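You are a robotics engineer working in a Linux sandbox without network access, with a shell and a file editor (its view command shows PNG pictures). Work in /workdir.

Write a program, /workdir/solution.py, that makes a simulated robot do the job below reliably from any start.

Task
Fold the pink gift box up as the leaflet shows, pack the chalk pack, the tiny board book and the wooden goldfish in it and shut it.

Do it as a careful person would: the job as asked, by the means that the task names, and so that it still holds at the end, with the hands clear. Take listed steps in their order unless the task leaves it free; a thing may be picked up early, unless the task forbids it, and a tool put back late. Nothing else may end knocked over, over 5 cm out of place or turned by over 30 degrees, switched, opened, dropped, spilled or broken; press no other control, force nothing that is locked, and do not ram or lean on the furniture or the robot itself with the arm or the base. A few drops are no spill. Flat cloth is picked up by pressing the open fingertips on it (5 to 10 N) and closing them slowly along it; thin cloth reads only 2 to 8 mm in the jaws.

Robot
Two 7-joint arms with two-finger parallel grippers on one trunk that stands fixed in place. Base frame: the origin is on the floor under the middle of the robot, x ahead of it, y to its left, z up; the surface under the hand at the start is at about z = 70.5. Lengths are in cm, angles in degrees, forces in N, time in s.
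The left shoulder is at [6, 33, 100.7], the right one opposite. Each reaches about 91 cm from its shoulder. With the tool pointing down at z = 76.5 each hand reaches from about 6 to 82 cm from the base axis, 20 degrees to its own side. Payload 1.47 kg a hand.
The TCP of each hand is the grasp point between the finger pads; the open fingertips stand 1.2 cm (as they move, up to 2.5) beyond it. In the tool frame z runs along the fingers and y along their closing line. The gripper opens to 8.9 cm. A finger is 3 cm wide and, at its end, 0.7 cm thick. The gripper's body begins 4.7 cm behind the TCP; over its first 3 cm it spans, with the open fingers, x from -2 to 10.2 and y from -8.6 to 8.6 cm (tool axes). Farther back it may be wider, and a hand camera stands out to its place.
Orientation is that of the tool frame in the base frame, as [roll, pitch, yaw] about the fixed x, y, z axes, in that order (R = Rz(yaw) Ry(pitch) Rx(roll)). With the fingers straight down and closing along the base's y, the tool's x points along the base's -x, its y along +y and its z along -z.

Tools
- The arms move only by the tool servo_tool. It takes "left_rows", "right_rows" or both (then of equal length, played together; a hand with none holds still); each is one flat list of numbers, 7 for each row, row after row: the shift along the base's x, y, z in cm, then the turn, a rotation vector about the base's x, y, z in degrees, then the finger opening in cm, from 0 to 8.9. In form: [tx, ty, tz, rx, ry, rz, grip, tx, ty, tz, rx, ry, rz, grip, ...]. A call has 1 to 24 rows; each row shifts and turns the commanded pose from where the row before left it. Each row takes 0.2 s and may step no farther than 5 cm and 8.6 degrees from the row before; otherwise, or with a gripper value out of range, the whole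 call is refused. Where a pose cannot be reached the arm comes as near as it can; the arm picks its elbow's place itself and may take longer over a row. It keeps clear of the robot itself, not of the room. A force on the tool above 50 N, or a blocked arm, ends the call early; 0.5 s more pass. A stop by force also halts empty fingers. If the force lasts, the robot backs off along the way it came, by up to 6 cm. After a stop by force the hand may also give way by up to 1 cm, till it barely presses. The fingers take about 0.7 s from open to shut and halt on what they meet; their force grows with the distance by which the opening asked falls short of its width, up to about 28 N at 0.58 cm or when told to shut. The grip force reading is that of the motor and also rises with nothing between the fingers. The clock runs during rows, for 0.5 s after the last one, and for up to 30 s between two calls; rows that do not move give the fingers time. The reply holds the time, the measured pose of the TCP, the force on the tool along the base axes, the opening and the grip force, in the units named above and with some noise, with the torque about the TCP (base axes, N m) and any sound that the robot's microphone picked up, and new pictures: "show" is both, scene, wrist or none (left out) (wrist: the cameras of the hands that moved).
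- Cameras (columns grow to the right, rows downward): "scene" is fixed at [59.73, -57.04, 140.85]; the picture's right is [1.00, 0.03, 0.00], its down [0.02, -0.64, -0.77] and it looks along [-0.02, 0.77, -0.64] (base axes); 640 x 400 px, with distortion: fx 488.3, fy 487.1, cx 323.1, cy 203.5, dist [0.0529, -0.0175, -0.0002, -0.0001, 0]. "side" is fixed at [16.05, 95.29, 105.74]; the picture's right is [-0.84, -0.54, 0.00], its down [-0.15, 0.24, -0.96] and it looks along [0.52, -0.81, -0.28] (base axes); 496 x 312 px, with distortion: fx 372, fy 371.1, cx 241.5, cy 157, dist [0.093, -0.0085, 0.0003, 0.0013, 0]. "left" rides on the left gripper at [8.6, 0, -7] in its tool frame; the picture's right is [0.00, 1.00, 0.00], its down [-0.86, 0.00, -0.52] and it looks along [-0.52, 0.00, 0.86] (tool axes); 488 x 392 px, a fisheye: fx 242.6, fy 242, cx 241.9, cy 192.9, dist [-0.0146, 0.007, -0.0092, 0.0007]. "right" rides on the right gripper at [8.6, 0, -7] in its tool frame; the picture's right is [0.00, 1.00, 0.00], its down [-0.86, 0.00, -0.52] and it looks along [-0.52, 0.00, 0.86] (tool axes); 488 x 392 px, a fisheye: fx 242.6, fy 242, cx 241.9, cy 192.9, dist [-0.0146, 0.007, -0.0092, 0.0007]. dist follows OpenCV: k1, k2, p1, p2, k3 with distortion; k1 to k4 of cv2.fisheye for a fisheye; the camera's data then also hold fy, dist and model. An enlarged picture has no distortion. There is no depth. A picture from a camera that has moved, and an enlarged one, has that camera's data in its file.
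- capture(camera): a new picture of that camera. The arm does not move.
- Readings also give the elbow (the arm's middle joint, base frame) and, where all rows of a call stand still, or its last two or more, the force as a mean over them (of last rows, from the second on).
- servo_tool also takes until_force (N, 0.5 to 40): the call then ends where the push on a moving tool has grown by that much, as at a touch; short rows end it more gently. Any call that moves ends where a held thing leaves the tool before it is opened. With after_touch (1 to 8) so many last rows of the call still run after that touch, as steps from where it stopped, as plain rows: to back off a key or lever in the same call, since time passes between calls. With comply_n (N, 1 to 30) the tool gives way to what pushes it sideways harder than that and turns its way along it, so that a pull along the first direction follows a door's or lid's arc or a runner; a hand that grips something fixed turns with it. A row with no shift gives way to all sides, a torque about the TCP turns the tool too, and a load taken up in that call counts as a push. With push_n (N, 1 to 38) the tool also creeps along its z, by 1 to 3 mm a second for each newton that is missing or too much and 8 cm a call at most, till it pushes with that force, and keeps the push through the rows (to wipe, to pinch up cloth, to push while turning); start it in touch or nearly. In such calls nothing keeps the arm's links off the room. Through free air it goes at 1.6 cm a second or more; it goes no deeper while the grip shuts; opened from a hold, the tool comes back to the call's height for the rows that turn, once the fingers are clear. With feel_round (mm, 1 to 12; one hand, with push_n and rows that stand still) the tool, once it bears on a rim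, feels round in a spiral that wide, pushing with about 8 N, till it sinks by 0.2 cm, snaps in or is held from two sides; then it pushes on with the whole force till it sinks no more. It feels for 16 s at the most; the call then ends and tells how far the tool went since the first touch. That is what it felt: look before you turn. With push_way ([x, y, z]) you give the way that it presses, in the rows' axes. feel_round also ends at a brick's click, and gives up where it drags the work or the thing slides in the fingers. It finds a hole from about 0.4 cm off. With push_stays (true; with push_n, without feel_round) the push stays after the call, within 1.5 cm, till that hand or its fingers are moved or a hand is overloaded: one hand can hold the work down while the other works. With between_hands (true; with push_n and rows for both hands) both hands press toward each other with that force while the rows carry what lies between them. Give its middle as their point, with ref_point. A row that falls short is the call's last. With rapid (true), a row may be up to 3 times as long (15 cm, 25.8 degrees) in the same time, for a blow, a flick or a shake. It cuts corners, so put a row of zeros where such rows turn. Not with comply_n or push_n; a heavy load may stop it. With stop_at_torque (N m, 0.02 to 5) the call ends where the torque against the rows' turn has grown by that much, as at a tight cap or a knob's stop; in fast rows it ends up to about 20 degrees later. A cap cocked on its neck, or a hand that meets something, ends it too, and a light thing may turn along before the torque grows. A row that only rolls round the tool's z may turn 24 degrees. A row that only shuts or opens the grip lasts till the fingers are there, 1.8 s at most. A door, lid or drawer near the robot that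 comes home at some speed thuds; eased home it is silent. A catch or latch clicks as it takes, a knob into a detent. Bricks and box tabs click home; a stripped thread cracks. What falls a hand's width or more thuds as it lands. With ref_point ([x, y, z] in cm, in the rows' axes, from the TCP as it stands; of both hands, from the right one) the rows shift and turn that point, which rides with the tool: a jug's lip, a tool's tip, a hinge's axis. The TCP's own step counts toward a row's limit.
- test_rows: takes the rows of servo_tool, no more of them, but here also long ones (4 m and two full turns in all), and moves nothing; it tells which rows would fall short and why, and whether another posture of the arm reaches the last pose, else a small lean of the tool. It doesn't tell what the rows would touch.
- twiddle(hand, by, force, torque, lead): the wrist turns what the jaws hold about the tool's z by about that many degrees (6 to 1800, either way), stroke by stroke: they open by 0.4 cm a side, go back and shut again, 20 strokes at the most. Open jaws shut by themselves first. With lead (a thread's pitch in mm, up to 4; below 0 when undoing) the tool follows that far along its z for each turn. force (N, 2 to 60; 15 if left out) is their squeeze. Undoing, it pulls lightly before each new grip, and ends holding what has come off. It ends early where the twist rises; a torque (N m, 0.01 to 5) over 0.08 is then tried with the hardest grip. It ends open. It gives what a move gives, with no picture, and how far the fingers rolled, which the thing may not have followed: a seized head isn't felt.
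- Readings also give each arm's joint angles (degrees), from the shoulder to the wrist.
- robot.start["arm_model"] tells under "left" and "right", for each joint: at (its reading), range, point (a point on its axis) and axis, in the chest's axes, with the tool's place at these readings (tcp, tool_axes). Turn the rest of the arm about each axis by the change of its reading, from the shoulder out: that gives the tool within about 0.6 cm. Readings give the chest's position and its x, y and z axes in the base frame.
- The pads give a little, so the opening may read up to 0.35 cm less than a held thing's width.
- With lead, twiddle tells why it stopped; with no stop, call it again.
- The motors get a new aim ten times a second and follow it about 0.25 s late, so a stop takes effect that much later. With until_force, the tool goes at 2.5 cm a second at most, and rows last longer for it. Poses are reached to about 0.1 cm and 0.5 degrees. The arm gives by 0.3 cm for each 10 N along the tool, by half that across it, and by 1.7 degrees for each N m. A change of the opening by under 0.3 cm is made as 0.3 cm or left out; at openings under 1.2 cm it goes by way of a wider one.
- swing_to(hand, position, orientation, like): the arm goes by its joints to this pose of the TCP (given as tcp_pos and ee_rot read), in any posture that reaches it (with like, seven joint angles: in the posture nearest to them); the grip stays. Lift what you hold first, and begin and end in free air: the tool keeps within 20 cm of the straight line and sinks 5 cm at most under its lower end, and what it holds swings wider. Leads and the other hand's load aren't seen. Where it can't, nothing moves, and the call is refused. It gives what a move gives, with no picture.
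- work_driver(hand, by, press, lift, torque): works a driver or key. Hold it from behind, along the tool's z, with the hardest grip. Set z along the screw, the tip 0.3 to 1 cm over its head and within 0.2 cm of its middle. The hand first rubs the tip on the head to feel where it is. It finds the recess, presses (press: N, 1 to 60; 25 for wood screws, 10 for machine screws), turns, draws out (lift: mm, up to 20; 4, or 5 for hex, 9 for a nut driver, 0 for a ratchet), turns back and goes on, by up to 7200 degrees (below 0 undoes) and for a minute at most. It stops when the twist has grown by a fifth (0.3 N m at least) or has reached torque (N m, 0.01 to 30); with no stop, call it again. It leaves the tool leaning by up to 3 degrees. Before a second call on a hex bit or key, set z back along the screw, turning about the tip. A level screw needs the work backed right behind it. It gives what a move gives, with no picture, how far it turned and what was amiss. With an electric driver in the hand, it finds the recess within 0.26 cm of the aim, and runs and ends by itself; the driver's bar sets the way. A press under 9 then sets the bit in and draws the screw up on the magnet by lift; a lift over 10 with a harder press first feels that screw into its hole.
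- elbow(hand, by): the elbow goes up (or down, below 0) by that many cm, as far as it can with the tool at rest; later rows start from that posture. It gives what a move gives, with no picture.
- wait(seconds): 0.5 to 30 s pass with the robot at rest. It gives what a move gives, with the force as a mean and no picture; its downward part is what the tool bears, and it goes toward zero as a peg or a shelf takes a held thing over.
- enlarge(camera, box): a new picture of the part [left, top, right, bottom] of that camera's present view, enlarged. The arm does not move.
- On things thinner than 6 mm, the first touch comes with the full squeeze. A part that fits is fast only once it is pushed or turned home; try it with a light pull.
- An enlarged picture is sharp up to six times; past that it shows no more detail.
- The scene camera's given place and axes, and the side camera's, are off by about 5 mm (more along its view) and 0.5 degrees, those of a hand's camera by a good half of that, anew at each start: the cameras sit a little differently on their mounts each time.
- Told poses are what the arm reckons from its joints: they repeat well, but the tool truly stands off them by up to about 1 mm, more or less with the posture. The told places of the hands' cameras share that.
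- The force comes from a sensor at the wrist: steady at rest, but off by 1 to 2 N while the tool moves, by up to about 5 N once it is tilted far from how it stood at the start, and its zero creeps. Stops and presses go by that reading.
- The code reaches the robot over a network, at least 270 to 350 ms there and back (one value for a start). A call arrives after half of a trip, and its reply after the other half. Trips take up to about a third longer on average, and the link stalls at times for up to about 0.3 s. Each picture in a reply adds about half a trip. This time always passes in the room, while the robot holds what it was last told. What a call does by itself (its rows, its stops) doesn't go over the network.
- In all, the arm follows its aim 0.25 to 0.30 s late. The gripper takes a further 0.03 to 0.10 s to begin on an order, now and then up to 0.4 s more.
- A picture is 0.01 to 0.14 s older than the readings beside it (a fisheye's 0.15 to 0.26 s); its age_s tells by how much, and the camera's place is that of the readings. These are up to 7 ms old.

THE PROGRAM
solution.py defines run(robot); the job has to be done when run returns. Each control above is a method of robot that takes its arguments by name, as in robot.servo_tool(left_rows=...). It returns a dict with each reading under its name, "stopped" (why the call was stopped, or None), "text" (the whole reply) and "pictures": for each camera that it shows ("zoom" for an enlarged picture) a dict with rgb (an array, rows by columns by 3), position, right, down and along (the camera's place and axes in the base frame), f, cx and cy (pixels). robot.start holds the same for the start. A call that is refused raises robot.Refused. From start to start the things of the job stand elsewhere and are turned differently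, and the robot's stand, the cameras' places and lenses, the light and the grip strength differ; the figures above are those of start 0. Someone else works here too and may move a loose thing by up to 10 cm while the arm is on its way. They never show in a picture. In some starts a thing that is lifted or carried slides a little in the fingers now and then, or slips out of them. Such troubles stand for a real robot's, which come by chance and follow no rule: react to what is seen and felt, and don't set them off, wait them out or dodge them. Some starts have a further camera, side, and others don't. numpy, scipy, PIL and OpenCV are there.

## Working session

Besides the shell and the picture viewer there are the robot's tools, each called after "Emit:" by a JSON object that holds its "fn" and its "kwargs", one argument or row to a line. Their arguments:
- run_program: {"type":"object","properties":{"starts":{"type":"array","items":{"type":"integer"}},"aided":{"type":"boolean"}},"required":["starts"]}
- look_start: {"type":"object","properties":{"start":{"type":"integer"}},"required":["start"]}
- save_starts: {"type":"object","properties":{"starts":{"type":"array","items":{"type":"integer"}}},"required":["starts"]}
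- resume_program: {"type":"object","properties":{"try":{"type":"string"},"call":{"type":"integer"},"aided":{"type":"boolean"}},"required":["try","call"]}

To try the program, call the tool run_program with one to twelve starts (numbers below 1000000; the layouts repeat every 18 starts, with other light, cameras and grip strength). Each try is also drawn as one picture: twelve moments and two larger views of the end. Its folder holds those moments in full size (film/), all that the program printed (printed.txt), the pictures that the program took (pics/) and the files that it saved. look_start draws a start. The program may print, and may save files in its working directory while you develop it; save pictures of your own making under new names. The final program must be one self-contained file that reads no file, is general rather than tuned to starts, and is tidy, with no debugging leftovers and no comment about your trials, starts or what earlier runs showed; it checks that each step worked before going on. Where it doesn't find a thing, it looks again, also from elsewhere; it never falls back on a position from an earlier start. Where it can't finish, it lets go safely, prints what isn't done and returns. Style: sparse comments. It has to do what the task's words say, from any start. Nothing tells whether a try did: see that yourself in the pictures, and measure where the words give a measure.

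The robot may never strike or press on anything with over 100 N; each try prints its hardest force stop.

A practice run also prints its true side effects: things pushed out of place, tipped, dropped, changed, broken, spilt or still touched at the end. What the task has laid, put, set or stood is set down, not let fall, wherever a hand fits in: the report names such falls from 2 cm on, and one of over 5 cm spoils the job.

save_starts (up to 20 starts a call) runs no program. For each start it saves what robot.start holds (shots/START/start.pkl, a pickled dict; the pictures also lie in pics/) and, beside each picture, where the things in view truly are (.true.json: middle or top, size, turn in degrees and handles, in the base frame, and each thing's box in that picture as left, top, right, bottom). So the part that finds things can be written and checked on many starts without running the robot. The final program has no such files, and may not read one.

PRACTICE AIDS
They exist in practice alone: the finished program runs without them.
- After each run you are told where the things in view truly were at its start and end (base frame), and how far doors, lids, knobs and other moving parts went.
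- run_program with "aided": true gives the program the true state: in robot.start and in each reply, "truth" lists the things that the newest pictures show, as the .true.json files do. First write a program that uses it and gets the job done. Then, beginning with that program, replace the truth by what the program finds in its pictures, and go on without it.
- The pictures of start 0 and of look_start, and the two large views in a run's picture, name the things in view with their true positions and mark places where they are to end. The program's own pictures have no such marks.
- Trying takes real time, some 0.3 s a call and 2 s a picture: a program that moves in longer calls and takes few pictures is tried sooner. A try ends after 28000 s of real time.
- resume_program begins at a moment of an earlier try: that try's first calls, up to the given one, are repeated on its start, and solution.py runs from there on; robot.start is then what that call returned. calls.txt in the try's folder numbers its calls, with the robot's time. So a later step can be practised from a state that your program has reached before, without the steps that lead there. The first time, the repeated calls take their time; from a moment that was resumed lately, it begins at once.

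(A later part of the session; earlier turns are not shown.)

```bash
cd /workdir; sed -n 1,270p src/d_ops.py
```

```text
# ---------------------------------------------------------------- looking, holding and shifting the box

DOWN = [0, 0, -1]


class Bench:
    def __init__(self, robot):
        self.bot = Robot(robot)
        self.mounts = {s: np.zeros(6) for s in HAND}
        self.box = self.room = None
        self.before, self.seated, self.tolerated, self.caution = {}, set(), {}, 0.0
        self.holder, self.held_at, self.pressing = None, None, False

    def go(self, s, way, **options):
        return self.bot.move(s, self.box.world(way, s), **options)

    def glide(self, s, pose, **options):
        self.bot.glide(s, self.box.world([pose], s)[0], **options)

    def planned(self, s):
        p, R, grip = self.bot.aim(s)
        M = np.eye(3) if s > 0 else FLIP
        return M @ self.box.local(p), M @ self.box.axes.T @ R @ M, grip

    def reaches(self, s, way, box=None, margin=0.7):
        return not self.bot.arms[s].shortfall((box or self.box).world(way, s), margin).any()

    def enter(self, s, pose, by, side):
        """Brings the hand from free air to `by` short of the pose."""
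        far, near = porch(pose, by, side)
        way = self.box.world([far, near, pose], s)
        if self.holder is None and self.bot.crowding(-s, [self.bot.aim(-s)], way).any():
            self.stand_back(-s, way)
        self.glide(s, far)
        self.go(s, [near])

    def leave(self, s, by, side):
        far, near = porch(self.planned(s), by, side)
        self.go(s, [near], step=2.0)
        self.go(s, [far], step=3.5)
        self.bot.raise_elbow(s)

    def lift(self, s, by):
        self.bot.move(s, [shifted(self.bot.aim(s), by * Z)], step=0.5)

    # looking

    def views(self, *hands):
        self.bot.settle(*hands, show="wrist")
        return [View(self.bot.reading["pictures"][HAND[s]], self.mounts[s], self.bot.measured(-s)) for s in hands]

    def outlook(self, s, choices=USUAL, height=33.0, away=21.0, box=None, others=None):
        """The first of these sides from which the hand can look at the box with ease, clear of the other arm."""
        poses = (box or self.box).world([look_pose(around, height, away + more, askew)
                                         for more in (0, 8, 16) for around in choices for askew in (0, 30)], s)
        wound = np.abs([self.bot.arms[s].twist(p, R) for p, R, _ in poses]) - 135
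        crowded = self.bot.crowding(s, poses, others or [self.bot.aim(-s)])
        return poses[np.argmin(self.bot.arms[s].shortfall(poses, 2.0) + np.maximum(0, wound) / 10 + crowded)]

    def go_to_look(self, s, pose):
        if np.linalg.norm(pose[0] - self.bot.aim(s)[0]) > 2.5:
            self.bot.glide(s, pose)

    def stand_back(self, s, others, box=None):
        self.go_to_look(s, self.outlook(s, box=box, others=others + [self.bot.aim(-s)]))

    def survey(self):
        """Finds the blank and what lies round it, and calibrates the hands' cameras on the blank."""
        for x, y in ((54, 38), (46, 48), (62, 28), (54, 38)):
            for s in HAND:
                self.bot.glide(s, (vec(x, y if s > 0 else y - 55, TABLE + 37), tool(70 * s), 8.9), together=True)
            wide = self.views(1, -1)
            place = find_blank(wide)
            if place is None:
                continue
            self.box, views = Box(*place), wide[:]
            for choices, height, away in (((65, 80, 50, 95), 23.0, 23.0), (USUAL, 33.0, 21.0)):
                for s in HAND:
                    self.bot.straighten(s)
                for s in HAND:
                    self.bot.glide(s, self.outlook(s, choices, height, away), together=True)
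                views += self.views(1, -1)
            if calibrate(self.box, [Silhouette(view) for view in views], self.mounts) < 0.025:
                self.room = Room(wide, self.box.place)
                return wide
            for mount in self.mounts.values():
                mount[:] = 0
        raise Failed("the flat box isn't to be seen")

    def expect(self, angles):
        """What a step is to change; the next look starts from these angles and searches them anew."""
        self.before = {name: self.box.angles[name] for name in angles} | self.before
        self.box.angles.update(angles)

    def update(self, views):
        """Fits the box to new pictures; returns whether they show it."""
        silhouettes, angles = [Silhouette(view) for view in views], self.box.angles
        springy = ["lid", "flap"] + ["back"] * (len(self.seated) < 2) + ["front"] * (len(self.seated) < 2 and self.held_at is not CLAMP)
        springy += [HAND[s] + " " + part for s in HAND if s not in self.seated for part in ("outer", "top", "inner")]
        loose = {name: 4 for name in springy if angles[name]} | dict.fromkeys(self.before, 25)
        box = fit_box(self.box, silhouettes, loose)
        if any(abs(box.angles[name] - angles[name]) > 9 for name in self.before):
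            box = best_of([box, fit_box(Box(*self.box.place, angles | self.before), silhouettes, loose)], silhouettes)
        if max(silhouette.mismatch(box) for silhouette in silhouettes) > 0.025:
            box = best_of([box, fit_box(search_box(self.box, silhouettes), silhouettes, dict.fromkeys(loose, 25))], silhouettes)
            if max(silhouette.mismatch(box) for silhouette in silhouettes) > 0.06:
                return False
        self.box, self.before = box, {}
        return True

    def look(self):
        free = sorted((s for s in HAND if s != self.holder), key=lambda s: not self.bot.queue[s])
        for choices, height in ((USUAL, 33.0), ((75, 60, 90, 45), 38.0), ((150, 165, 110, 200), 38.0)):
            for s in free:
                self.go_to_look(s, self.outlook(s, choices, height))
            if self.update(self.views(*free)):
                for s in free:
                    self.bot.straighten(s)
                return
        raise Failed("the box isn't to be seen")

    # holding

    def holds(self, s, hold):
        if self.holder == s and self.held_at is hold:
            return True
        self.let_go()
        return False

    def now_holding(self, s, hold):
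        self.holder, self.held_at, meant = s, hold, self.planned(s)[0]
        self.look()
        if np.linalg.norm((self.planned(s)[0] - meant)[:2]) > 2.0:
            raise Failed("the box isn't where it was")

    def hold_down(self, s, hold, force):
        if self.holds(s, hold):
            return
        self.enter(s, shifted(hold.pose, 2 * Z), 2.5, hold.side)
        if self.go(s, [shifted(hold.pose, 2 * Z), shifted(hold.pose, 0.3 * Z)], step=1.0, until_force=8):
            raise Failed("the fingers meet something above the card")
        self.bot.stay(s, 10, push_n=force, push_way=DOWN, push_stays=True)
        slack = self.bot.force(s) * (1, 1, 0) / 35
        if np.linalg.norm(slack) > 0.05:
            self.bot.move(s, [shifted(self.bot.aim(s), slack)], rest=3, push_n=force, push_way=DOWN, push_stays=True)
        self.now_holding(s, hold)

    def pinch(self, s, pose, opening, side):
        """Takes a panel by its faces; the pose's own opening is its thickness."""
        self.enter(s, opened(pose, opening), 7, side)
        if self.go(s, [opened(pose, opening)], step=1.5, until_force=8):
            raise Failed("the fingers meet something on their way in")
        self.bot.grip(s, pose[2] + 1.1, step=0.6)
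        self.bot.grip(s, 0.0)
        self.bot.stay(s, 1)
        if not -0.2 < self.bot.pose(s)[2] - pose[2] < 0.4:
            raise Failed("the card isn't between the fingers")

    def clamp(self, s, hold):
        if self.holds(s, hold):
            return
        angles = self.box.angles
        pose = lid_grip(angles["back"], angles["lid"], 35) if hold is LID_CLAMP else hold.pose
        self.pinch(s, pose, hold.opening + 0.15 * min(20, abs(90 - angles["front"])), hold.side)
        if hold is CLAMP:
            angles["front"] = 90
        self.now_holding(s, hold)

    def press(self):
        if not self.pressing:
            self.bot.stay(self.holder, 7, push_n=9, push_way=DOWN, push_stays=True)
        self.pressing = True

    def ease(self):
        """Takes the downward push off without letting go."""
        if self.pressing:
            self.lift(self.holder, 0.03 * max(0, self.bot.force(self.holder)[2]) + 0.05)
            self.bot.settle(self.holder)
        self.pressing = False

    def let_go(self):
        s, hold = self.holder, self.held_at
        if s is None:
            return
        self.ease()
        self.holder = self.held_at = None
        if hold.opening:
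            self.bot.grip(s, 4.0)
            self.leave(s, 8, hold.side)
        else:
            self.lift(s, 1.5)
            self.leave(s, 4, hold.side)
            self.bot.settle(s)

    def retreat(self):
        """Takes both hands off the box, whatever they were doing."""
        self.bot.carrying = False
        for s in sorted(HAND, key=lambda s: s == self.holder):
            try:
                if s == self.holder:
                    self.let_go()
                elif tips_of(self.bot.pose(s))[2] < TABLE + HIGH - 1:
                    width = self.bot.pose(s)[2]
                    if self.bot.aim(s)[2] < width - 0.1:
                        self.bot.grip(s, min(8.9, width + 2.5))
                    self.leave(s, 8, ABOVE)
                self.bot.settle(s)
            except Failed:
                self.bot.sent[s] = self.bot.measured(s)
            if tips_of(self.bot.measured(s))[2] > TABLE + 20:
                self.bot.straighten(s)

    # shifting

    def plan(self, needs, sides, slack=0.0):
        """The working side and the place to which the box has to go first, if any."""
        now, outline = self.box.place, self.box.outline()

        def lack(s, place):
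            reach = needs.lack_of_reach(s, place[None], self.bot.arms, self.caution)
            return (needs.lack_of_room(s, place[None], self.room, 0) + 3 * reach)[0]

        here = {s: lack(s, now) for s in sides}
        if min(here.values()) <= self.tolerated.get((needs, sides), 0) + slack:
            return min(sides, key=here.get), None
        places = np.array([(self.room.edge + x, y, yaw) for x in np.arange(1.5, 15) for y in range(4, 42, 2) for yaw in range(-48, 55, 6)])
        least = min(0.8, self.room.clearance(self.box.point(outline)).min())
        crowded = sum(np.maximum(0, wanted - self.room.clearance(placed(outline, now + (places - now) * f)).min(1))
                      for f, wanted in ((0.25, least), (0.5, least), (0.75, least), (1, 2.0)))
        effort = np.linalg.norm(places[:, :2] - now[:2], axis=1) / 20 + (abs(places[:, 2] - now[2]) + abs(places[:, 2] - 5)) / 80
        best = (np.inf, None, None)
        for s in sides:
            cost = effort + 0.5 * sides.index(s) + 5 * (crowded + needs.lack_of_room(s, places, self.room, 1))
            for batch in np.array_split(np.argsort(cost)[:1600], 20):
                if cost[batch[0]] >= best[0]:
                    break
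                total = cost[batch] + 5 * needs.lack_of_reach(s, places[batch], self.bot.arms, 1 + self.caution)
                if total.min() < best[0]:
                    best = (total.min(), s, places[batch[total.argmin()]])
        _, s, goal = best
        there = lack(s, goal)
        self.tolerated[needs, sides] = there + 0.5 * (there > 0)
        arrived = np.abs((goal - now) / (0.7, 0.7, 3)).max() < 1
        return s, goal if there < here[s] - 0.1 and not arrived else None

    def bring(self, needs, *sides):
        """Shifts the box to where both hands can do a step; returns the side that is to work."""
        for slack in (0, 0.2, 0.7, 1.5):
            s, goal = self.plan(needs, sides, slack)
            if goal is None:
                return s
            if self.box.angles["front"] < 60:
                self.drag(goal)
            else:
                usual = SIDE_CLAMP if len(self.seated) == 2 else CLAMP
                options = [(self.holder, self.held_at)] + [(-s, hold) for hold in needs.holds] + [(1, usual), (-1, usual)]
                able = ((h, hold) for h, hold in options
                        if h and hold.opening and all(self.reaches(h, [hold.pose], box) for box in (self.box, Box(*goal))))
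                self.clamp(*next(able, (1, usual)))
                self.ease()
                self.take_along(goal, step=1.2, turn=3.5)
            self.look()
        raise Failed("the box doesn't go where it is needed")

    def take_along(self, goal, **options):
        """The holding hand takes the box to the goal, turning it early; the other one keeps out of the way."""
        s, start = self.holder, self.box.place
        way = [Box(*(start + (goal - start) * (f, f, min(1, 2 * f)))).world([self.planned(s)], s)[0] for f in span(0, 1, 0.25)[1:]]
```

```bash
cd /workdir; sed -n 271,521p src/d_ops.py
```

```text
        self.stand_back(-s, way, Box(*goal))
        self.bot.move(s, way, **options)
        self.box.place = goal

    def drag(self, goal):
        """Where four panels meet, the fingertips can turn the flat blank, too; they slip a little and go beyond the goal."""
        self.let_go()
        self.hold_down(1, DRAG, 12)
        way = goal - self.box.place
        beyond = np.r_[way[:2] * (0.25 + 0.4 / max(1.0, np.linalg.norm(way[:2]))), 0.3 * way[2]]
        self.take_along(goal + beyond, step=0.9, turn=3, rest=2, push_n=12, push_way=DOWN, push_stays=True)
        self.box.place = goal


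# ---------------------------------------------------------------- the steps of the job

SLOTS = {"chalk pack": (2.9, 0.0), "wooden goldfish": (-3.2, 0.0), "tiny board book": (-0.3, 0.9)}


class Job(Bench):
    def __init__(self, robot):
        super().__init__(robot)
        self.toys, self.packed, self.shutter = {}, {}, None

    def angle(self, *parts, side=None):
        return sum(self.box.angles[HAND[side] + " " + part if side else part] for part in parts)

    def expect_side(self, s, **angles):
        self.expect({HAND[s] + " " + part.replace("_", " "): angle for part, angle in angles.items()})

    def fold_front(self):
        s = self.bring(FOR_FRONT, -1, 1)
        self.hold_down(-s, HOLD_MIDDLE, 22)
        first = max(0, self.angle("front") - 20)
        outside = shifted(front_way(first), -2 * U)
        self.expect({"front": 81})
        self.enter(s, outside, 2, LOW)
        self.go(s, [outside] + [front_way(a) for a in span(first, 148, 6)], step=0.8, rest=2)
        self.bot.wait(4)
        self.go(s, [front_way(a) for a in span(148, 68, 10)], step=1.2)
        self.leave(s, 5, LOW)

    def prise_lid(self, force):
        """Lifts the lid by friction on its wing's edge until its crease keeps a bend."""
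        def push(lid):
            return dict(push_n=force, push_way=(self.box.axes @ (-rot(-lid * V) @ WING_OUTWARD * (1, s, 1))).tolist())

        s = self.bring(FOR_BACK, 1, -1)
        self.hold_down(-s, HOLD_MIDDLE, 22)
        beside = prise_way(0, -0.8)
        self.enter(s, shifted(beside, 0.7 * Z), 0, LOW)
        if not self.go(s, [shifted(beside, -0.8 * Z)], step=0.15, until_force=2.5):
            raise Failed("the fingers don't find the table")
        off = (self.planned(s)[0] - beside[0])[2] * Z - 0.03 * Z
        self.expect({"lid": 13})
        self.go(s, [shifted(prise_way(0, past), off) for past in (-0.8, 0.3)], step=0.2)
        self.bot.stay(s, 6, **push(0))
        self.bot.sent[s] = self.box.world([prise_way(0, 0.3)], s)[0]
        for lid in (0, 17, 34):
            self.go(s, [prise_way(lid + more, 0.3) for more in (8.5, 17)], step=0.3, **push(lid + 8.5))
            if np.linalg.norm(self.bot.force(s)) < 2:
                break
        self.go(s, [shifted(self.planned(s), 3.5 * WING_OUTWARD)], step=0.6)
        self.leave(s, 0, LOW + 4 * Z)

    def lift_back(self):
        s = self.bring(FOR_BACK, 1, -1)
        self.hold_down(-s, HOLD_FLOOR, 22)
        back, lid = self.angle("back"), self.angle("lid")
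        way = [back_lift_way(a, lid + min(20, (a - back) * 4 / 3)) for a in span(back, 63, 3)]
        outside = shifted(way[0], 2.5 * V)
        self.expect({"back": 27, "lid": 16})
        self.enter(s, shifted(outside, 1.5 * Z), 0, LOW)
        self.go(s, [outside, way[0]], step=0.5)
        self.go(s, way, step=1.6, rest=2)
        self.go(s, way[:len(way) // 4:-2], step=2.2)
        self.go(s, [shifted(self.planned(s), 5 * V)])
        self.leave(s, 0, LOW + 9 * Z)

    def push_back(self, top):
        """First by the flap's edge, where the fingers get behind; once the wall stands, low down and far over."""
        s = self.bring(FOR_BACK, 1, -1)
        self.hold_down(-s, HOLD_SIDE, 26)
        back, lid = self.angle("back"), self.angle("lid")
        if back < 60:
            keys = [(back, lid, 23.5, 0), (60, lid + 15, 24.0, 0), (98, lid + 15, 24.0, 0), (112, lid + 6, 16, 6)]
        else:
            keys = [(back, lid, 12, max(15, 115 - back - lid)), (100, lid, 12, 15)]
        way = [back_way(*key) for key in between(keys + [(122, lid, 12, 10), (top, lid - 6, 11.6, 5)], 7)]
        self.expect({"back": 86, "lid": lid})
        self.enter(s, shifted(way[0], 3 * U), 0, LOW + 6 * Z if back < 40 else ABOVE)
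        self.go(s, way, step=1.6, rest=2)
        self.bot.wait(10)
        self.go(s, [back_way(*key) for key in between([(top, lid - 6, 11.6, 5), (110, lid, 12, 10), (68, lid, 12, 24)], 5)], step=1.3)
        self.leave(s, 0, ABOVE)

    def steady(self, needs, *sides):
        s = self.bring(needs, *sides)
        self.clamp(-s, *needs.holds)
        self.press()
        return s

    def unfolded_ears(self, s):
        return [wall for wall in ("back", "front") if self.angle(wall + " ear", side=s) < 76]

    def fold_ears(self, s, top):
        self.steady(FOR_EARS, s)
        for wall in self.unfolded_ears(s):
            lean, first = self.angle(wall), self.angle(wall + " ear", side=s) - 20
            self.expect({HAND[s] + " " + wall + " ear": 89, "back": self.angle("back")})
            self.enter(s, ear_way(wall, lean, first), 7, BESIDE)
            self.go(s, [ear_way(wall, lean, first)], step=1.5)
            self.go(s, [ear_way(wall, lean, b) for b in span(first, top, 9)], step=0.8, rest=8)
            self.go(s, [ear_way(wall, lean, b) for b in span(top, 65, 14)], step=1.2)
            self.leave(s, 8, BESIDE)

    def square_lid(self, more):
        """Stands the back wall upright and straightens the lid, so that neither is in the side wall's way."""
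        s = self.steady(FOR_SQUARING, 1, -1)
        now = self.angle("back"), self.angle("lid")
        over = 98 + more * (now[0] < 82), -20 - more * (sum(now) > 92)
        self.expect({"back": 84, "lid": -2})
        self.pinch(s, lid_grip(*now), 7.0, ABOVE)
        self.go(s, [opened(lid_grip(*key), 0.0) for key in between([now, over], 10)], step=0.5, turn=2.5, rest=12)
        self.go(s, [opened(lid_grip(88, -3), 0.0)], step=0.5, turn=2.5, rest=1)
        self.bot.grip(s, 5.0)
        self.leave(s, 9, ABOVE)

    def raise_side(self, s):
        """The holding hand tips the box, so that the other one gets a finger under the side."""
        self.steady(FOR_SIDE, s)
        a, b = self.angle("outer", side=s), self.angle("top", "inner", side=s)
        keys = [key for key in SIDE_KEYS if key[0] > a + 5]
        way = [side_way(*key) for key in between([(a - 8, b, 2.0)] * (a > 12) + keys, 7)]
        self.expect_side(s, outer=50, top=42, inner=12)
        if a <= 12:
            self.ease()
            level, pivot = self.planned(-s), (9.0 if self.angle("outer", side=-s) > 60 else 20.8) * V
            tip = rot(-np.degrees(2.9 / (20.8 + pivot[1])) * U)
            self.go(-s, [(pivot + tip @ (level[0] - pivot), tip @ level[1], 0.0)], step=0.3, turn=1)
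        self.enter(s, shifted(way[0], V), 5, BESIDE)
        self.go(s, [shifted(way[0], V), way[0]], step=0.9)
        if a <= 12:
            self.go(-s, [level], step=0.3, turn=1)
            self.press()
        self.go(s, way, step=0.9)
        self.go(s, [shifted(self.planned(s), vec(0, v, 5)) for v in (3, 14)], step=1.5)
        self.leave(s, 0, BESIDE)

    def lock_side(self, s, attempt):
        """Rolls the inner wall over the ears; while the fingers hold the double wall, the palm presses its tabs home."""
        self.steady(FOR_SIDE, s)
        a, b = self.angle("outer", side=s), self.angle("top", "inner", side=s) + 3
        standing, clicks = a > 80 and b > 160, self.bot.clicks
        self.expect_side(s, outer=90, top=88, inner=92)
        if standing:
            self.enter(s, opened(side_fork_way(90, 180), 3.2), 6, BESIDE)
            self.go(s, [opened(side_fork_way(90, 180), 3.2)], step=1.0)
        else:
            keys = [(a - 25, min(b, 60)), (a, min(b, 60)), (90, 75)]
            self.enter(s, side_fork_way(*keys[0]), 5, BESIDE)
            self.go(s, [side_fork_way(*key) for key in between(keys)], step=0.8)
            self.go(s, [side_fork_way(90, x) for x in span(75, 165, 4.5)], step=0.45)
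        for _ in range(3):
            caught = self.bot.clicks > clicks + 1
            for x in (172, 180):
                self.go(s, [side_fork_way(90, x)], rest=2)
            self.bot.stay(s, 15, push_n=26 + 2 * attempt, push_way=DOWN)
            self.lift(s, 1.4)
            self.bot.grip(s, 2.2)
            self.bot.settle(s)
            if caught:
                break
        self.bot.grip(s, 3.0)
        self.leave(s, 8, BESIDE)
        if self.bot.clicks > clicks + 1 or standing and attempt > 1:
            self.seated.add(s)
            self.box.angles.update({HAND[s] + " top": 90, HAND[s] + " inner": 90, "back": 89})

    def fold_wing(self, s, top):
        self.bring(FOR_WING, s)
        self.clamp(-s, LID_CLAMP)
        back, lid, first = self.angle("back"), self.angle("lid"), self.angle("wing", side=s) - 25
        self.expect_side(s, wing=91)
        self.enter(s, wing_way(back, lid, first), 7, BESIDE)
        self.go(s, [wing_way(back, lid, first)], step=1.5)
        self.go(s, [wing_way(back, lid, b) for b in span(first, top, 9)], step=0.8, rest=12)
        self.go(s, [wing_way(back, lid, b) for b in span(top, 65, 14)], step=1.2)
        self.leave(s, 8, BESIDE)
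        self.go_to_look(s, self.outlook(s))
        self.let_go()

    def bend_flap(self, top):
        s = self.steady(FOR_FLAP, -1, 1)
        back, lid, now = self.angle("back"), self.angle("lid"), self.angle("flap")
        self.expect({"flap": 47, "lid": lid})
        self.pinch(s, flap_grip(back, lid, now), 6.0, BESIDE)
        self.go(s, [opened(flap_grip(back, lid, f), 0.0) for f in span(now, top, 5)], turn=5.5, rest=10)
        self.go(s, [opened(flap_grip(back, lid, f), 0.0) for f in span(top, top - 44, 7)])
        self.bot.grip(s, 2.0)
        self.leave(s, 9, BESIDE)

    def back_up(self, s):
        """The fingers stand behind the back wall, so that the box can't give way."""
        self.let_go()
        self.look()
        self.enter(s, shifted(BACKING.pose, 2 * U), 6, BESIDE)
        self.go(s, [shifted(BACKING.pose, 2 * U), shifted(BACKING.pose, 0.6 * U)], step=1.5)
        self.go(s, [BACKING.pose], step=0.3)
        self.now_holding(s, BACKING)

    def tuck(self, s, more):
        """Brings the lid down with its flap held in, until the flap is inside the front wall."""
        self.back_up(-s)
        lid, flap = self.angle("lid"), self.angle("flap")
        keys = [(key[0], key[1] + more * (key[0] > 40), *key[2:]) for key in WEDGE_KEYS if key[0] > lid + 8 or key[0] > 60]
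        if lid < 14:
            way = [flap_way(*key) for key in FLAP_KEYS]
        else:
            way = [wedge_way(*key) for key in between([(lid - 5, max(flap - 10, 48), 4.5, 4.0, 8), keys[0]], 8)]
        self.expect({"flap": 97, "lid": 80})
        self.enter(s, way[0], 4.5, ABOVE)
        self.go(s, way[:1], step=1.5)
        self.go(s, way, step=0.4)
        self.go(s, [wedge_way(*key) for key in between(keys, 5)], step=0.45, turn=3.5)
        self.go(s, [lid_way(*key) for key in between(LID_KEYS, 5)], step=0.45, turn=3.5, rest=2)
        self.lift(s, 1.5)
        self.leave(s, 0, ABOVE)

    def press_lid(self, s, force):
        self.let_go()
        self.expect({"flap": 88, "lid": 91})
        self.enter(s, shifted(LID_PRESS, 4 * Z), 0, ABOVE)
        self.go(s, [shifted(LID_PRESS, -0.3 * Z)], step=0.3, until_force=force - 1)
        self.bot.stay(s, 10, push_n=force, push_way=DOWN)
        self.lift(s, 2)
        self.leave(s, 0, ABOVE)

    def tucked(self):
        return self.angle("lid") > 70 and self.angle("flap") > 70

    def shut(self, attempt):
        """Once the lid is coming down, nothing is left to take the box by, and it stays where it is."""
        if self.angle("lid") < 20 or self.shutter is None:
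            self.shutter = self.bring(FOR_SHUTTING, 1, -1)
        if not self.tucked():
            self.tuck(self.shutter, 3 * attempt)
            self.look()
        if self.tucked():
            self.press_lid(self.shutter, 10 + 2 * attempt)
```

```bash
cd /workdir; cat src/e_main.py src/z_dev.py
```

```text
    def spot_toy(self, toy, view):
        place = find_toy(toy, view, TRAY, self.room.from_things > 0.5)
        if place is not None:
            self.toys[toy] = place
        return place

    def seek_toy(self, toy):
        """Looks where the toy was last, then over the tray and on the way to the box."""
        tray, beside = self.room.tray[:2], self.box.point(-18 * V)[:2]
        for spot in (self.toys.get(toy, tray)[:2], tray, beside, tray + (10, 0), tray - (0, 12), self.box.place[:2]):
            self.bot.glide(-1, self.outlook(-1, height=31.0, away=15.0, box=Box(*spot, 0)))
            if self.spot_toy(toy, *self.views(-1)) is not None:
                return
        raise Failed("the %s isn't to be seen" % toy)

    def grasp_for(self, toy):
        """The best pose across the toy's width, with its lean and depth; it leans toward its camera side only."""
        (length, width, height), (x, y, yaw, *_), arm = TOYS[toy], self.toys[toy], self.bot.arms[-1]
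        floor = TRAY if self.room.from_tray[cells(vec(x, y))] < 0 else TABLE
        body = np.array([(10.4, 0, -8), (0, 8.6, -6), (0, -8.6, -6), (0, 0, -20)])
        options = []
        for lean in (10, 20, 30):
            depth = 1.28 - 1.6 * sind(lean) - 0.3 * (length == width)
            for side in yaw + np.arange(0, 360, 90 if length == width else 180):
                pose = tips_at(vec(x, y, floor + height - depth), tool(side, lean, side), width)
                near_box = np.maximum(0, ((8, 15, 24) - np.abs(self.box.local(pose[0] + body @ pose[1].T))).min(1)).max()
                fingers = pose[0] + np.outer((1, -1), pose[1][:, 1]) * (width / 2 + 1.2)
                crowded = sum(np.maximum(0, 1.6 + other[4] / 2 - np.linalg.norm(fingers[:, :2] - other[:2], axis=1)).max()
                              for name, other in self.toys.items() if name != toy and name not in self.packed)
                short = arm.shortfall([pose, shifted(pose, 6 * Z)] + self.box.world([stow_pose(0.9, 0, 1.2, lean, width)])).max()
                options.append((short + near_box + crowded + lean / 100 + abs(arm.twist(*pose[:2]) - 60) / 2000, lean, depth, pose))
        return min(options, key=lambda option: option[0])[1:]

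    def take(self, toy):
        bot, width = self.bot, TOYS[toy][1]
        if toy not in self.toys:
            self.seek_toy(toy)
        lean, depth, pose = self.grasp_for(toy)
        for _ in range(8):
            bot.glide(-1, opened(shifted(pose, 6 * Z), width + 2.4))
            if self.spot_toy(toy, *self.views(-1)) is None:
                self.seek_toy(toy)
            lean, depth, pose = self.grasp_for(toy)
            if np.linalg.norm(pose[0] + 6 * Z - bot.aim(-1)[0]) > 1.2 or np.linalg.norm(rotvec(pose[1] @ bot.aim(-1)[1].T)) > 12:
                continue
            wide = opened(pose, width + 1.7)
            bot.move(-1, [shifted(wide, 2.2 * Z)], step=1.5)
            if bot.move(-1, [wide], step=0.4, until_force=5):
                self.lift(-1, 0.2)
            short = (bot.aim(-1)[0] - pose[0])[2]
            if short < 0.8:
                bot.grip(-1, width - 0.6, step=0.5)
                if abs(bot.pose(-1)[2] - width + 0.1) < 0.42:
                    return lean, depth - short
                bot.grip(-1, min(8.9, max(width, bot.pose(-1)[2]) + 1.7))
            self.lift(-1, 2)
        raise Failed("the fingers don't get hold of the " + toy)

    def stow(self, toy, lean, depth):
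        """Carries the toy low and round to the box's right side, then over its wall and down."""
        bot, (length, width, height), (v, clear) = self.bot, TOYS[toy], SLOTS[toy]
        taken = bot.aim(-1)

        def at(u, v, z):
            return opened(self.box.world([stow_pose(u, v, z, lean, width)])[0], taken[2])

        bot.carrying = True
        bot.move(-1, [shifted(taken, 1.5 * Z), shifted(taken, 3.2 * Z)], step=0.7)
        bot.move(-1, [shifted(bot.aim(-1), min(0, tips_of(self.planned(-1))[1] - 27) * self.box.axes[:, 1])], step=2.0)
        bot.glide(-1, at(-1, -27, 4.4))
        bot.play()
        if not self.update(self.views(1)):
            raise Failed("the box isn't to be seen")
        low = CARD + height - depth + clear
        bot.move(-1, [at(-1, -18, 4.4), at(-1, -15, 8.2), at(-1, v, 8.2)], step=2.0)
        for u in (0.7, -0.1):
            bot.move(-1, [at(u, v, 7.6)], step=1.0)
            if not bot.move(-1, [at(u, v, low + 0.6)], step=0.5, until_force=4):
                bot.move(-1, [at(u, v, low - 0.3 * (not clear))], step=0.15, until_force=3)
            if tips_of(bot.pose(-1))[2] - TABLE < 4.6:
                break
        else:
            raise Failed("the %s doesn't go down into the box" % toy)
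        bot.carrying = False
        bot.grip(-1, width + 0.6)
        self.lift(-1, 2)

    def put_back(self, taken):
        """Sets a toy that is still in the fingers down where it was taken."""
        bot = self.bot
        if bot.pose(-1)[2] > bot.aim(-1)[2] + 0.15:
            bot.move(-1, [shifted(bot.aim(-1), max(0, TABLE + 9 - tips_of(bot.aim(-1))[2]) * Z)], step=1.0)
            bot.glide(-1, shifted(taken, 7 * Z))
            bot.move(-1, [taken], step=0.4, until_force=4)

    def spread(self, v):
        """Opens the fingers between the two toys in the box, to make room for the third."""
        def at(grip, height):
            return stow_pose(0.7, -v, height, 10, grip)

        self.go(-1, [at(0.0, 8), at(0.0, 2.8)], step=1.5)
        if not self.go(-1, [at(0.0, 1.2)], step=0.4, until_force=3):
            self.bot.grip(-1, 4.6, step=0.4)
            self.bot.grip(-1, 4.0)
        self.lift(-1, 2)

    def rise_inside(self):
        """Takes the right hand to where it looks down into the box."""
        if np.abs(tips_of(self.planned(-1))[:2]).max() < 6:
            self.go(-1, [shifted(self.planned(-1), max(0, 9 - tips_of(self.planned(-1))[2]) * Z), PEEK], step=2.0)
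        else:
            self.stand_back(1, self.box.world([PEEK]))
            self.glide(-1, shifted(PEEK, 14 * V))
            self.go(-1, [PEEK])

    def look_inside(self):
        self.rise_inside()
        views = self.views(-1, 1)
        if not self.update(views[1:]):
            self.go(-1, [shifted(PEEK, 22 * V)])
            self.look()
            self.rise_inside()
            views = self.views(-1)
        floor = footprint([rectangle(10.8, 16.2)], self.box.place, 0.5)
        found = {toy: find_toy(toy, views[0], TABLE + CARD, floor) for toy in TOYS}
        self.packed = {toy: place for toy, place in found.items() if place is not None}

    def pack(self, toy):
        if self.holder or self.plan(FOR_PACKING, (-1,))[1] is not None:
            self.bring(FOR_PACKING, -1)
            self.let_go()
        self.stand_back(1, self.box.world([PEEK]))
        if SLOTS[toy][1] and len(self.packed) == 2:
            (left, a), (right, b) = sorted(((self.box.local(vec(*p[:2], 0))[1], TOYS[t][1]) for t, p in self.packed.items()), reverse=True)
            if 1.5 < left - a / 2 - right - b / 2 < 5.6:
                self.rise_inside()
                self.spread((left - a / 2 + right + b / 2) / 2)
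                self.rise_inside()
        if tips_of(self.planned(-1))[1] < 15:
            self.go(-1, [shifted(self.planned(-1), (20 - tips_of(self.planned(-1))[1]) * V)], step=4.0)
        grasp = self.take(toy)
        taken = self.bot.aim(-1)
        try:
            self.stow(toy, *grasp)
        except Failed:
            self.put_back(taken)
            raise

    def work(self, what, done, step, look=None):
        """Repeats a step, told how often it has been tried, until a look shows that it is done."""
        self.caution, troubled = 0.0, False
        for attempt in range(6):
            try:
                if troubled:
                    self.retreat()
                    self.look()
                    if look:
                        look()
                    troubled = False
                if done():
                    return
                if attempt < 5:
                    step(attempt)
                    (look or self.look)()
            except Failed as why:
                print("%s: %s" % (what, why))
                troubled = True
                if re.search("reach|blocked", str(why)):
                    self.caution += 0.7
                    self.tolerated.clear()
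        raise Failed("couldn't " + what)

    def fold_side(self, s):
        def angle(*parts):
            return self.angle(*parts, side=s)

        self.work("square the lid", lambda: self.angle("back") > 81 and self.angle("back", "lid") < 94, lambda n: self.square_lid(4 * n))
        self.work("raise the %s wall" % HAND[s], lambda: angle("outer") > 35 and angle("top", "inner") > 36, lambda n: self.raise_side(s))
        self.work("lock the %s wall" % HAND[s], lambda: s in self.seated and angle("outer") > 82, lambda n: self.lock_side(s, n))

    def do(self):
        angle, work = self.angle, self.work
        for view in self.survey():
            for toy in TOYS:
                self.spot_toy(toy, view)
        work("fold the front wall", lambda: angle("front") > 70, lambda n: self.fold_front())
        work("lift the lid", lambda: angle("lid") > 8 or angle("back") > 18, lambda n: self.prise_lid(8.5 + 1.5 * n))
        work("lift the back wall", lambda: angle("back") > 18, lambda n: self.lift_back())
        work("fold the back wall", lambda: angle("back") > 80, lambda n: self.push_back(148 + 3 * n))
        for s in (-1, 1):
            work("straighten the lid", lambda: angle("lid") < 10, lambda n: self.square_lid(4 * n))
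            work("fold the %s ears" % HAND[s], lambda: not self.unfolded_ears(s), lambda n: self.fold_ears(s, 160 + 3 * n))
        for s in (1, -1):
            self.fold_side(s)
        for toy in TOYS:
            work("pack the " + toy, lambda: toy in self.packed, lambda n: self.pack(toy), self.look_inside)
        self.go(-1, [shifted(self.planned(-1), 14 * V)])
        self.look()
        for s in (-1, 1):
            work("fold the %s wing" % HAND[s], lambda: angle("wing", side=s) > 84, lambda n: self.fold_wing(s, 162 + 4 * n))
        work("bend the flap", lambda: angle("flap") > 36, lambda n: self.bend_flap(93 + 8 * n))
        work("shut the lid", lambda: self.tucked() and angle("lid") > 86, self.shut)


def run(robot):
    job = Job(robot)
    try:
        job.do()
    except Failed as why:
        print("Not done:", why)
        job.retreat()


import builtins, pickle, sys, time, traceback
_LOG, _TRACE = open("log.txt", "w"), open("trace.txt", "w")
np.set_printoptions(precision=2, suppress=True, linewidth=200)
def note(*a): builtins.print(*a, file=_LOG, flush=True); builtins.print(*a, file=_TRACE, flush=True)
def trace(*a): builtins.print(*a, file=_TRACE, flush=True)
print = note
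NAMES = {"front wall": "front", "back wall": "back", "tuck flap": "flap"}
def _name(t):
    n = t["name"][14:]
    return NAMES.get(n, n).replace(" outer wall", " outer").replace(" inner wall", " inner").replace(" wall top", " top").replace("lid wing", "wing")
def true_angles(T): return {_name(t): t["now"] for t in T.values() if "now" in t and "gift" in t["name"]}
def abbr(k): return "".join(w[0] for w in k.split()) if " " in k else k
def short(A, least=2.5): return " ".join("%s=%.0f" % (abbr(k), v) for k, v in sorted(A.items()) if abs(v) > least)
def true_place(T):
    b = T.get("pink gift box")
    if b is None: return None
    yaw = wrap(b["yaw"] + 90); c = np.array(b["centre"][:2]); num = 0; den = 25.
    for n, p in (("front wall", (-5.4, 0)), ("back wall", (5.4, 0)), ("left outer wall", (0, 8.83)), ("right outer wall", (0, -8.83))):
        t = T.get("pink gift box " + n)
        if t: w = np.dot(p, p); num += w * wrap(azimuth(np.array(t["pivot"][:2]) - c) - azimuth(p) - yaw); den += w
    return vec(*c, yaw + num / den)
CALLS, TRUTH, WATCH, LOOKS, MODE, JOB, BASE, STOP = [0], {}, set(), [0], {"net": True, "save": True, "limit": 1400, "tries": 4, "q": True}, [], {}, set()
def _caller():
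    f = sys._getframe(1); names = []
    while f:
        n = f.f_code.co_name
        if (n in Job.__dict__ or n in Bench.__dict__) and not n.startswith("_") and n not in ("do", "work", "fold_side", "go", "glide"): names.append("%s:%d" % (n, f.f_lineno) if not names else n)
        f = f.f_back
    return "/".join(names[::-1]) or "-"
def _scene(bot):
    if "truth" not in bot.api.start: return {}
    CALLS[0] += 1
    return {t["name"]: t for t in bot.api.capture(camera="scene").get("truth", [])}
_call = Robot.call
def _logged(self, control, **a):
    before = self.reading; r = _call(self, control, **a); CALLS[0] += 1; n = CALLS[0]
    if r.get("pictures"):
        TRUTH.clear(); TRUTH.update({t["name"]: t for t in r.get("truth", [])})
        for p in r["pictures"].values(): p["n"] = n
    ex = [l for l in r["text"].split("\n") if l.strip() and not l.startswith(("left_", "right_", "t:", "chest", "left joints", "right joints", "stopped", "picture", "Picture", "stops so far"))]
    who = _caller()
    if ex and control != "elbow": note("   !", n, who, [e[:130] for e in ex])
    if r.get("stopped") and ("until_force" not in a or "limit" in r["stopped"]) and "left the tool" not in r["stopped"]: note("   stopped", n, who, r["stopped"][:110])
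    if control == "elbow": trace("   elbow", n, who, a["hand"], round(a["by"]), np.round(before[a["hand"] + "_joint angles"]).astype(int), np.round(r[a["hand"] + "_joint angles"]).astype(int), "%.1fs" % (r["t"] - before["t"])); ex = []
    if control == "swing_to": note("   swing", n, who, a["hand"], (np.array(a["like"]) - before[a["hand"] + "_joint angles"]).round().astype(int))
    if JOB and JOB[0].box is not None:
        B = JOB[0].box; parts = []
        for s, h in HAND.items():
            if h + "_rows" in a or control != "servo_tool" or JOB[0].holder == s:
                F = vec(*r.get(h + "_mean force", r[h + "_wrist_force"])) @ B.axes
                parts.append("%s%s %s F%s w%.2f" % (h[0].upper(), len(a.get(h + "_rows", ())) // 7, B.local(tips_of(self.measured(s))).round(2), F.round(0).astype(int), self.measured(s)[2]) + (" q%s" % np.round(r[h + "_joint angles"]).astype(int).tolist()).replace(", ", ",") * (h + "_rows" in a and MODE["q"]))
        extra = ""
        if any(w in who for w in WATCH) and control == "servo_tool":
            T = _scene(self); tp = true_place(T)
            extra = "| %s | d %s" % (short({k: v + 1e-9 for k, v in true_angles(T).items() if abs(v - BASE.get(k, 0)) > 1.5}, 0), None if tp is None else (tp - B.place).round(1))
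        trace("    ", n, "t%.0f" % r["t"], who, " ".join(parts), {k: v for k, v in a.items() if k in ("until_force", "push_n")} or "", "STOP" if r.get("stopped") else "", extra)
    return r
Robot.call = _logged
_init = Job.__init__
def _logged_init(self, robot): _init(self, robot); JOB.append(self)
Job.__init__ = _logged_init
def _dump(self, views, prior, T):
    if not MODE["save"]: return
    pickle.dump(dict(views=[({k: v for k, v in w.picture.items() if k != "rgb"}, [s for s in HAND if self.mounts[s] is w.mount][0], w.other_hand) for w in views], truth=T, prior=prior,
                     mounts=self.mounts, result=(self.box.place, dict(self.box.angles)), who=_caller(), n=CALLS[0]), open("look%03d.pkl" % LOOKS[0], "wb"))
_update = Bench.update
def _logged_update(self, views):
    LOOKS[0] += 1; T = dict(TRUTH); T = _scene(self.bot) | T; tp, A = true_place(T), true_angles(T)
    prior = (self.box.place.copy(), dict(self.box.angles), dict(self.before), set(self.seated), self.held_at is CLAMP)
    t = time.process_time(); ok = _update(self, views); t = time.process_time() - t
    _dump(self, views, prior, T)
    got = self.box.angles
    shown = " ".join("%s=%.0f%s" % (abbr(k), v, "(%.0f)" % A[k] if k in A else "") for k, v in sorted(got.items()) if abs(A.get(k, v) - BASE.get(k, 0)) > 2.5 or k in prior[2] or abs(A.get(k, v) - v) > 6)
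    err = "" if tp is None else "err %s" % (self.box.place - tp).round(2)
    if MODE["net"] and tp is not None:
        off = {k: v for k, v in A.items() if k in got and abs(got[k] - v) > 10 and not (k[-3:] == "ear" and k.split()[0] in [HAND[s] for s in self.seated])}
        if off or not ok or np.abs((self.box.place - tp) / (0.6, 0.6, 2.5)).max() > 1:
            err += " NET %s" % list(off); self.box.place = tp; self.box.angles.update(off); self.before = {}; ok = True
    note(" look", LOOKS[0], "n", CALLS[0], self.box.place.round(1), "d", (self.box.place - prior[0]).round(1), shown, err, "" if ok else "UNSEEN", "%.1fs" % t)
    BASE.update(got); BASE.update(A)
    return ok
Bench.update = _logged_update
_work = Job.work
def _state(self):
    if MODE["save"]: pickle.dump({k: v for k, v in self.__dict__.items() if k not in ("bot", "room", "tolerated", "box", "held_at")} | {"box": self.box.__dict__, "sent": self.bot.sent, "queue": self.bot.queue,
        "held": [k for k, v in globals().items() if v is self.held_at and k.isupper()]}, open("state%04d.pkl" % CALLS[0], "wb"))
def _logged_work(self, what, done, step, look=None):
    def logged(n):
        if self.bot.reading["t"] > MODE["limit"] or n >= MODE["tries"]: raise SystemExit
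        note("#", what, n, "n", CALLS[0], "t", self.bot.reading["t"]); _state(self); step(n)
    if what in STOP: raise SystemExit
    if RESUME and what != RESUME[2]: return
    RESUME.clear()
    _work(self, what, done, logged, look)
Job.work = _logged_work
_plan = Bench.plan
def _logged_plan(self, needs, sides, *a):
    t = time.process_time(); s, goal = _plan(self, needs, sides, *a); t = time.process_time() - t
    if goal is not None or t > 1:
        g = self.box.place if goal is None else goal
        note("  plan", [k for k, v in globals().items() if v is needs][0], s, goal, "lack", needs.lack_of_room(s, g[None], self.room, 0).round(1), needs.lack_of_reach(s, g[None], self.bot.arms, 0).round(1), "%.1fs" % t)
    return s, goal
Bench.plan = _logged_plan
_calibrate = calibrate
def calibrate(box, silhouettes, mounts):
    prior = box.place.copy(); t = time.process_time(); m = _calibrate(box, silhouettes, mounts); t = time.process_time() - t
    T = dict(TRUTH); T = _scene(JOB[0].bot) | T; tp = true_place(T); _dump(JOB[0], [s.view for s in silhouettes], (prior,), T)
    note("calibrate %.3f" % m, box.place, "" if tp is None else "err %s" % (box.place - tp), mounts[1], mounts[-1], "%.1fs" % t, [(*t["centre"][:2], t["yaw"] % 180) for t in T.values() if "tray" in t["name"]])
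    TRUTH.update(T)
    return m
_survey = Bench.survey
def _logged_survey(self):
    r = _survey(self)
    note("survey edge", self.room.edge, "tray", self.room.tray, "things cm2", (self.room.from_things == 0).sum() / 16)
    if MODE["save"]: pickle.dump((self.room.__dict__, {k: self.bot.api.start[k] for k in ("arm_model", "chest position")}), open("room.pkl", "wb"))
    return r
Bench.survey = _logged_survey
_find_toy = find_toy
def find_toy(toy, view, floor, where):
    r = _find_toy(toy, view, floor, where); t = TRUTH.get(toy)
    if r is not None or t and floor == TRAY: (trace if r is None or t is None or np.linalg.norm(r[:2] - t["centre"][:2]) < .4 else note)("  toy", toy, "n", view.picture.get("n"), r, t and (t["centre"], round(t["yaw"] % 180)))
    return r
_run = run
RESUME = []
def _resume(robot):
    d, n, _ = RESUME; d = "/workdir/runs/" + d
    room, model = pickle.load(open(d + "/room.pkl", "rb")); S = pickle.load(open(d + "/state%04d.pkl" % n, "rb"))
    for k, v in model.items(): robot.start.setdefault(k, v)
    pickle.dump((room, model), open("room.pkl", "wb"))
    def survey(self):
        self.room = Room.__new__(Room); self.room.__dict__.update(room); self.box = Box(0, 0, 0); self.box.__dict__.update(S.pop("box"))
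        self.bot.sent, self.bot.queue, held = S.pop("sent"), S.pop("queue"), S.pop("held")
        self.__dict__.update(S); self.held_at = globals()[held[0]] if self.holder and held else LID_CLAMP if self.holder else None
        CALLS[0] = n; BASE.update(self.box.angles)
        return []
    Bench.survey = survey
def run(robot):
    try: RESUME and _resume(robot); _run(robot)
    except SystemExit: note("exit")
    except Exception: note(traceback.format_exc())
    note("END n", CALLS[0], "t", JOB[0].bot.reading["t"])
```

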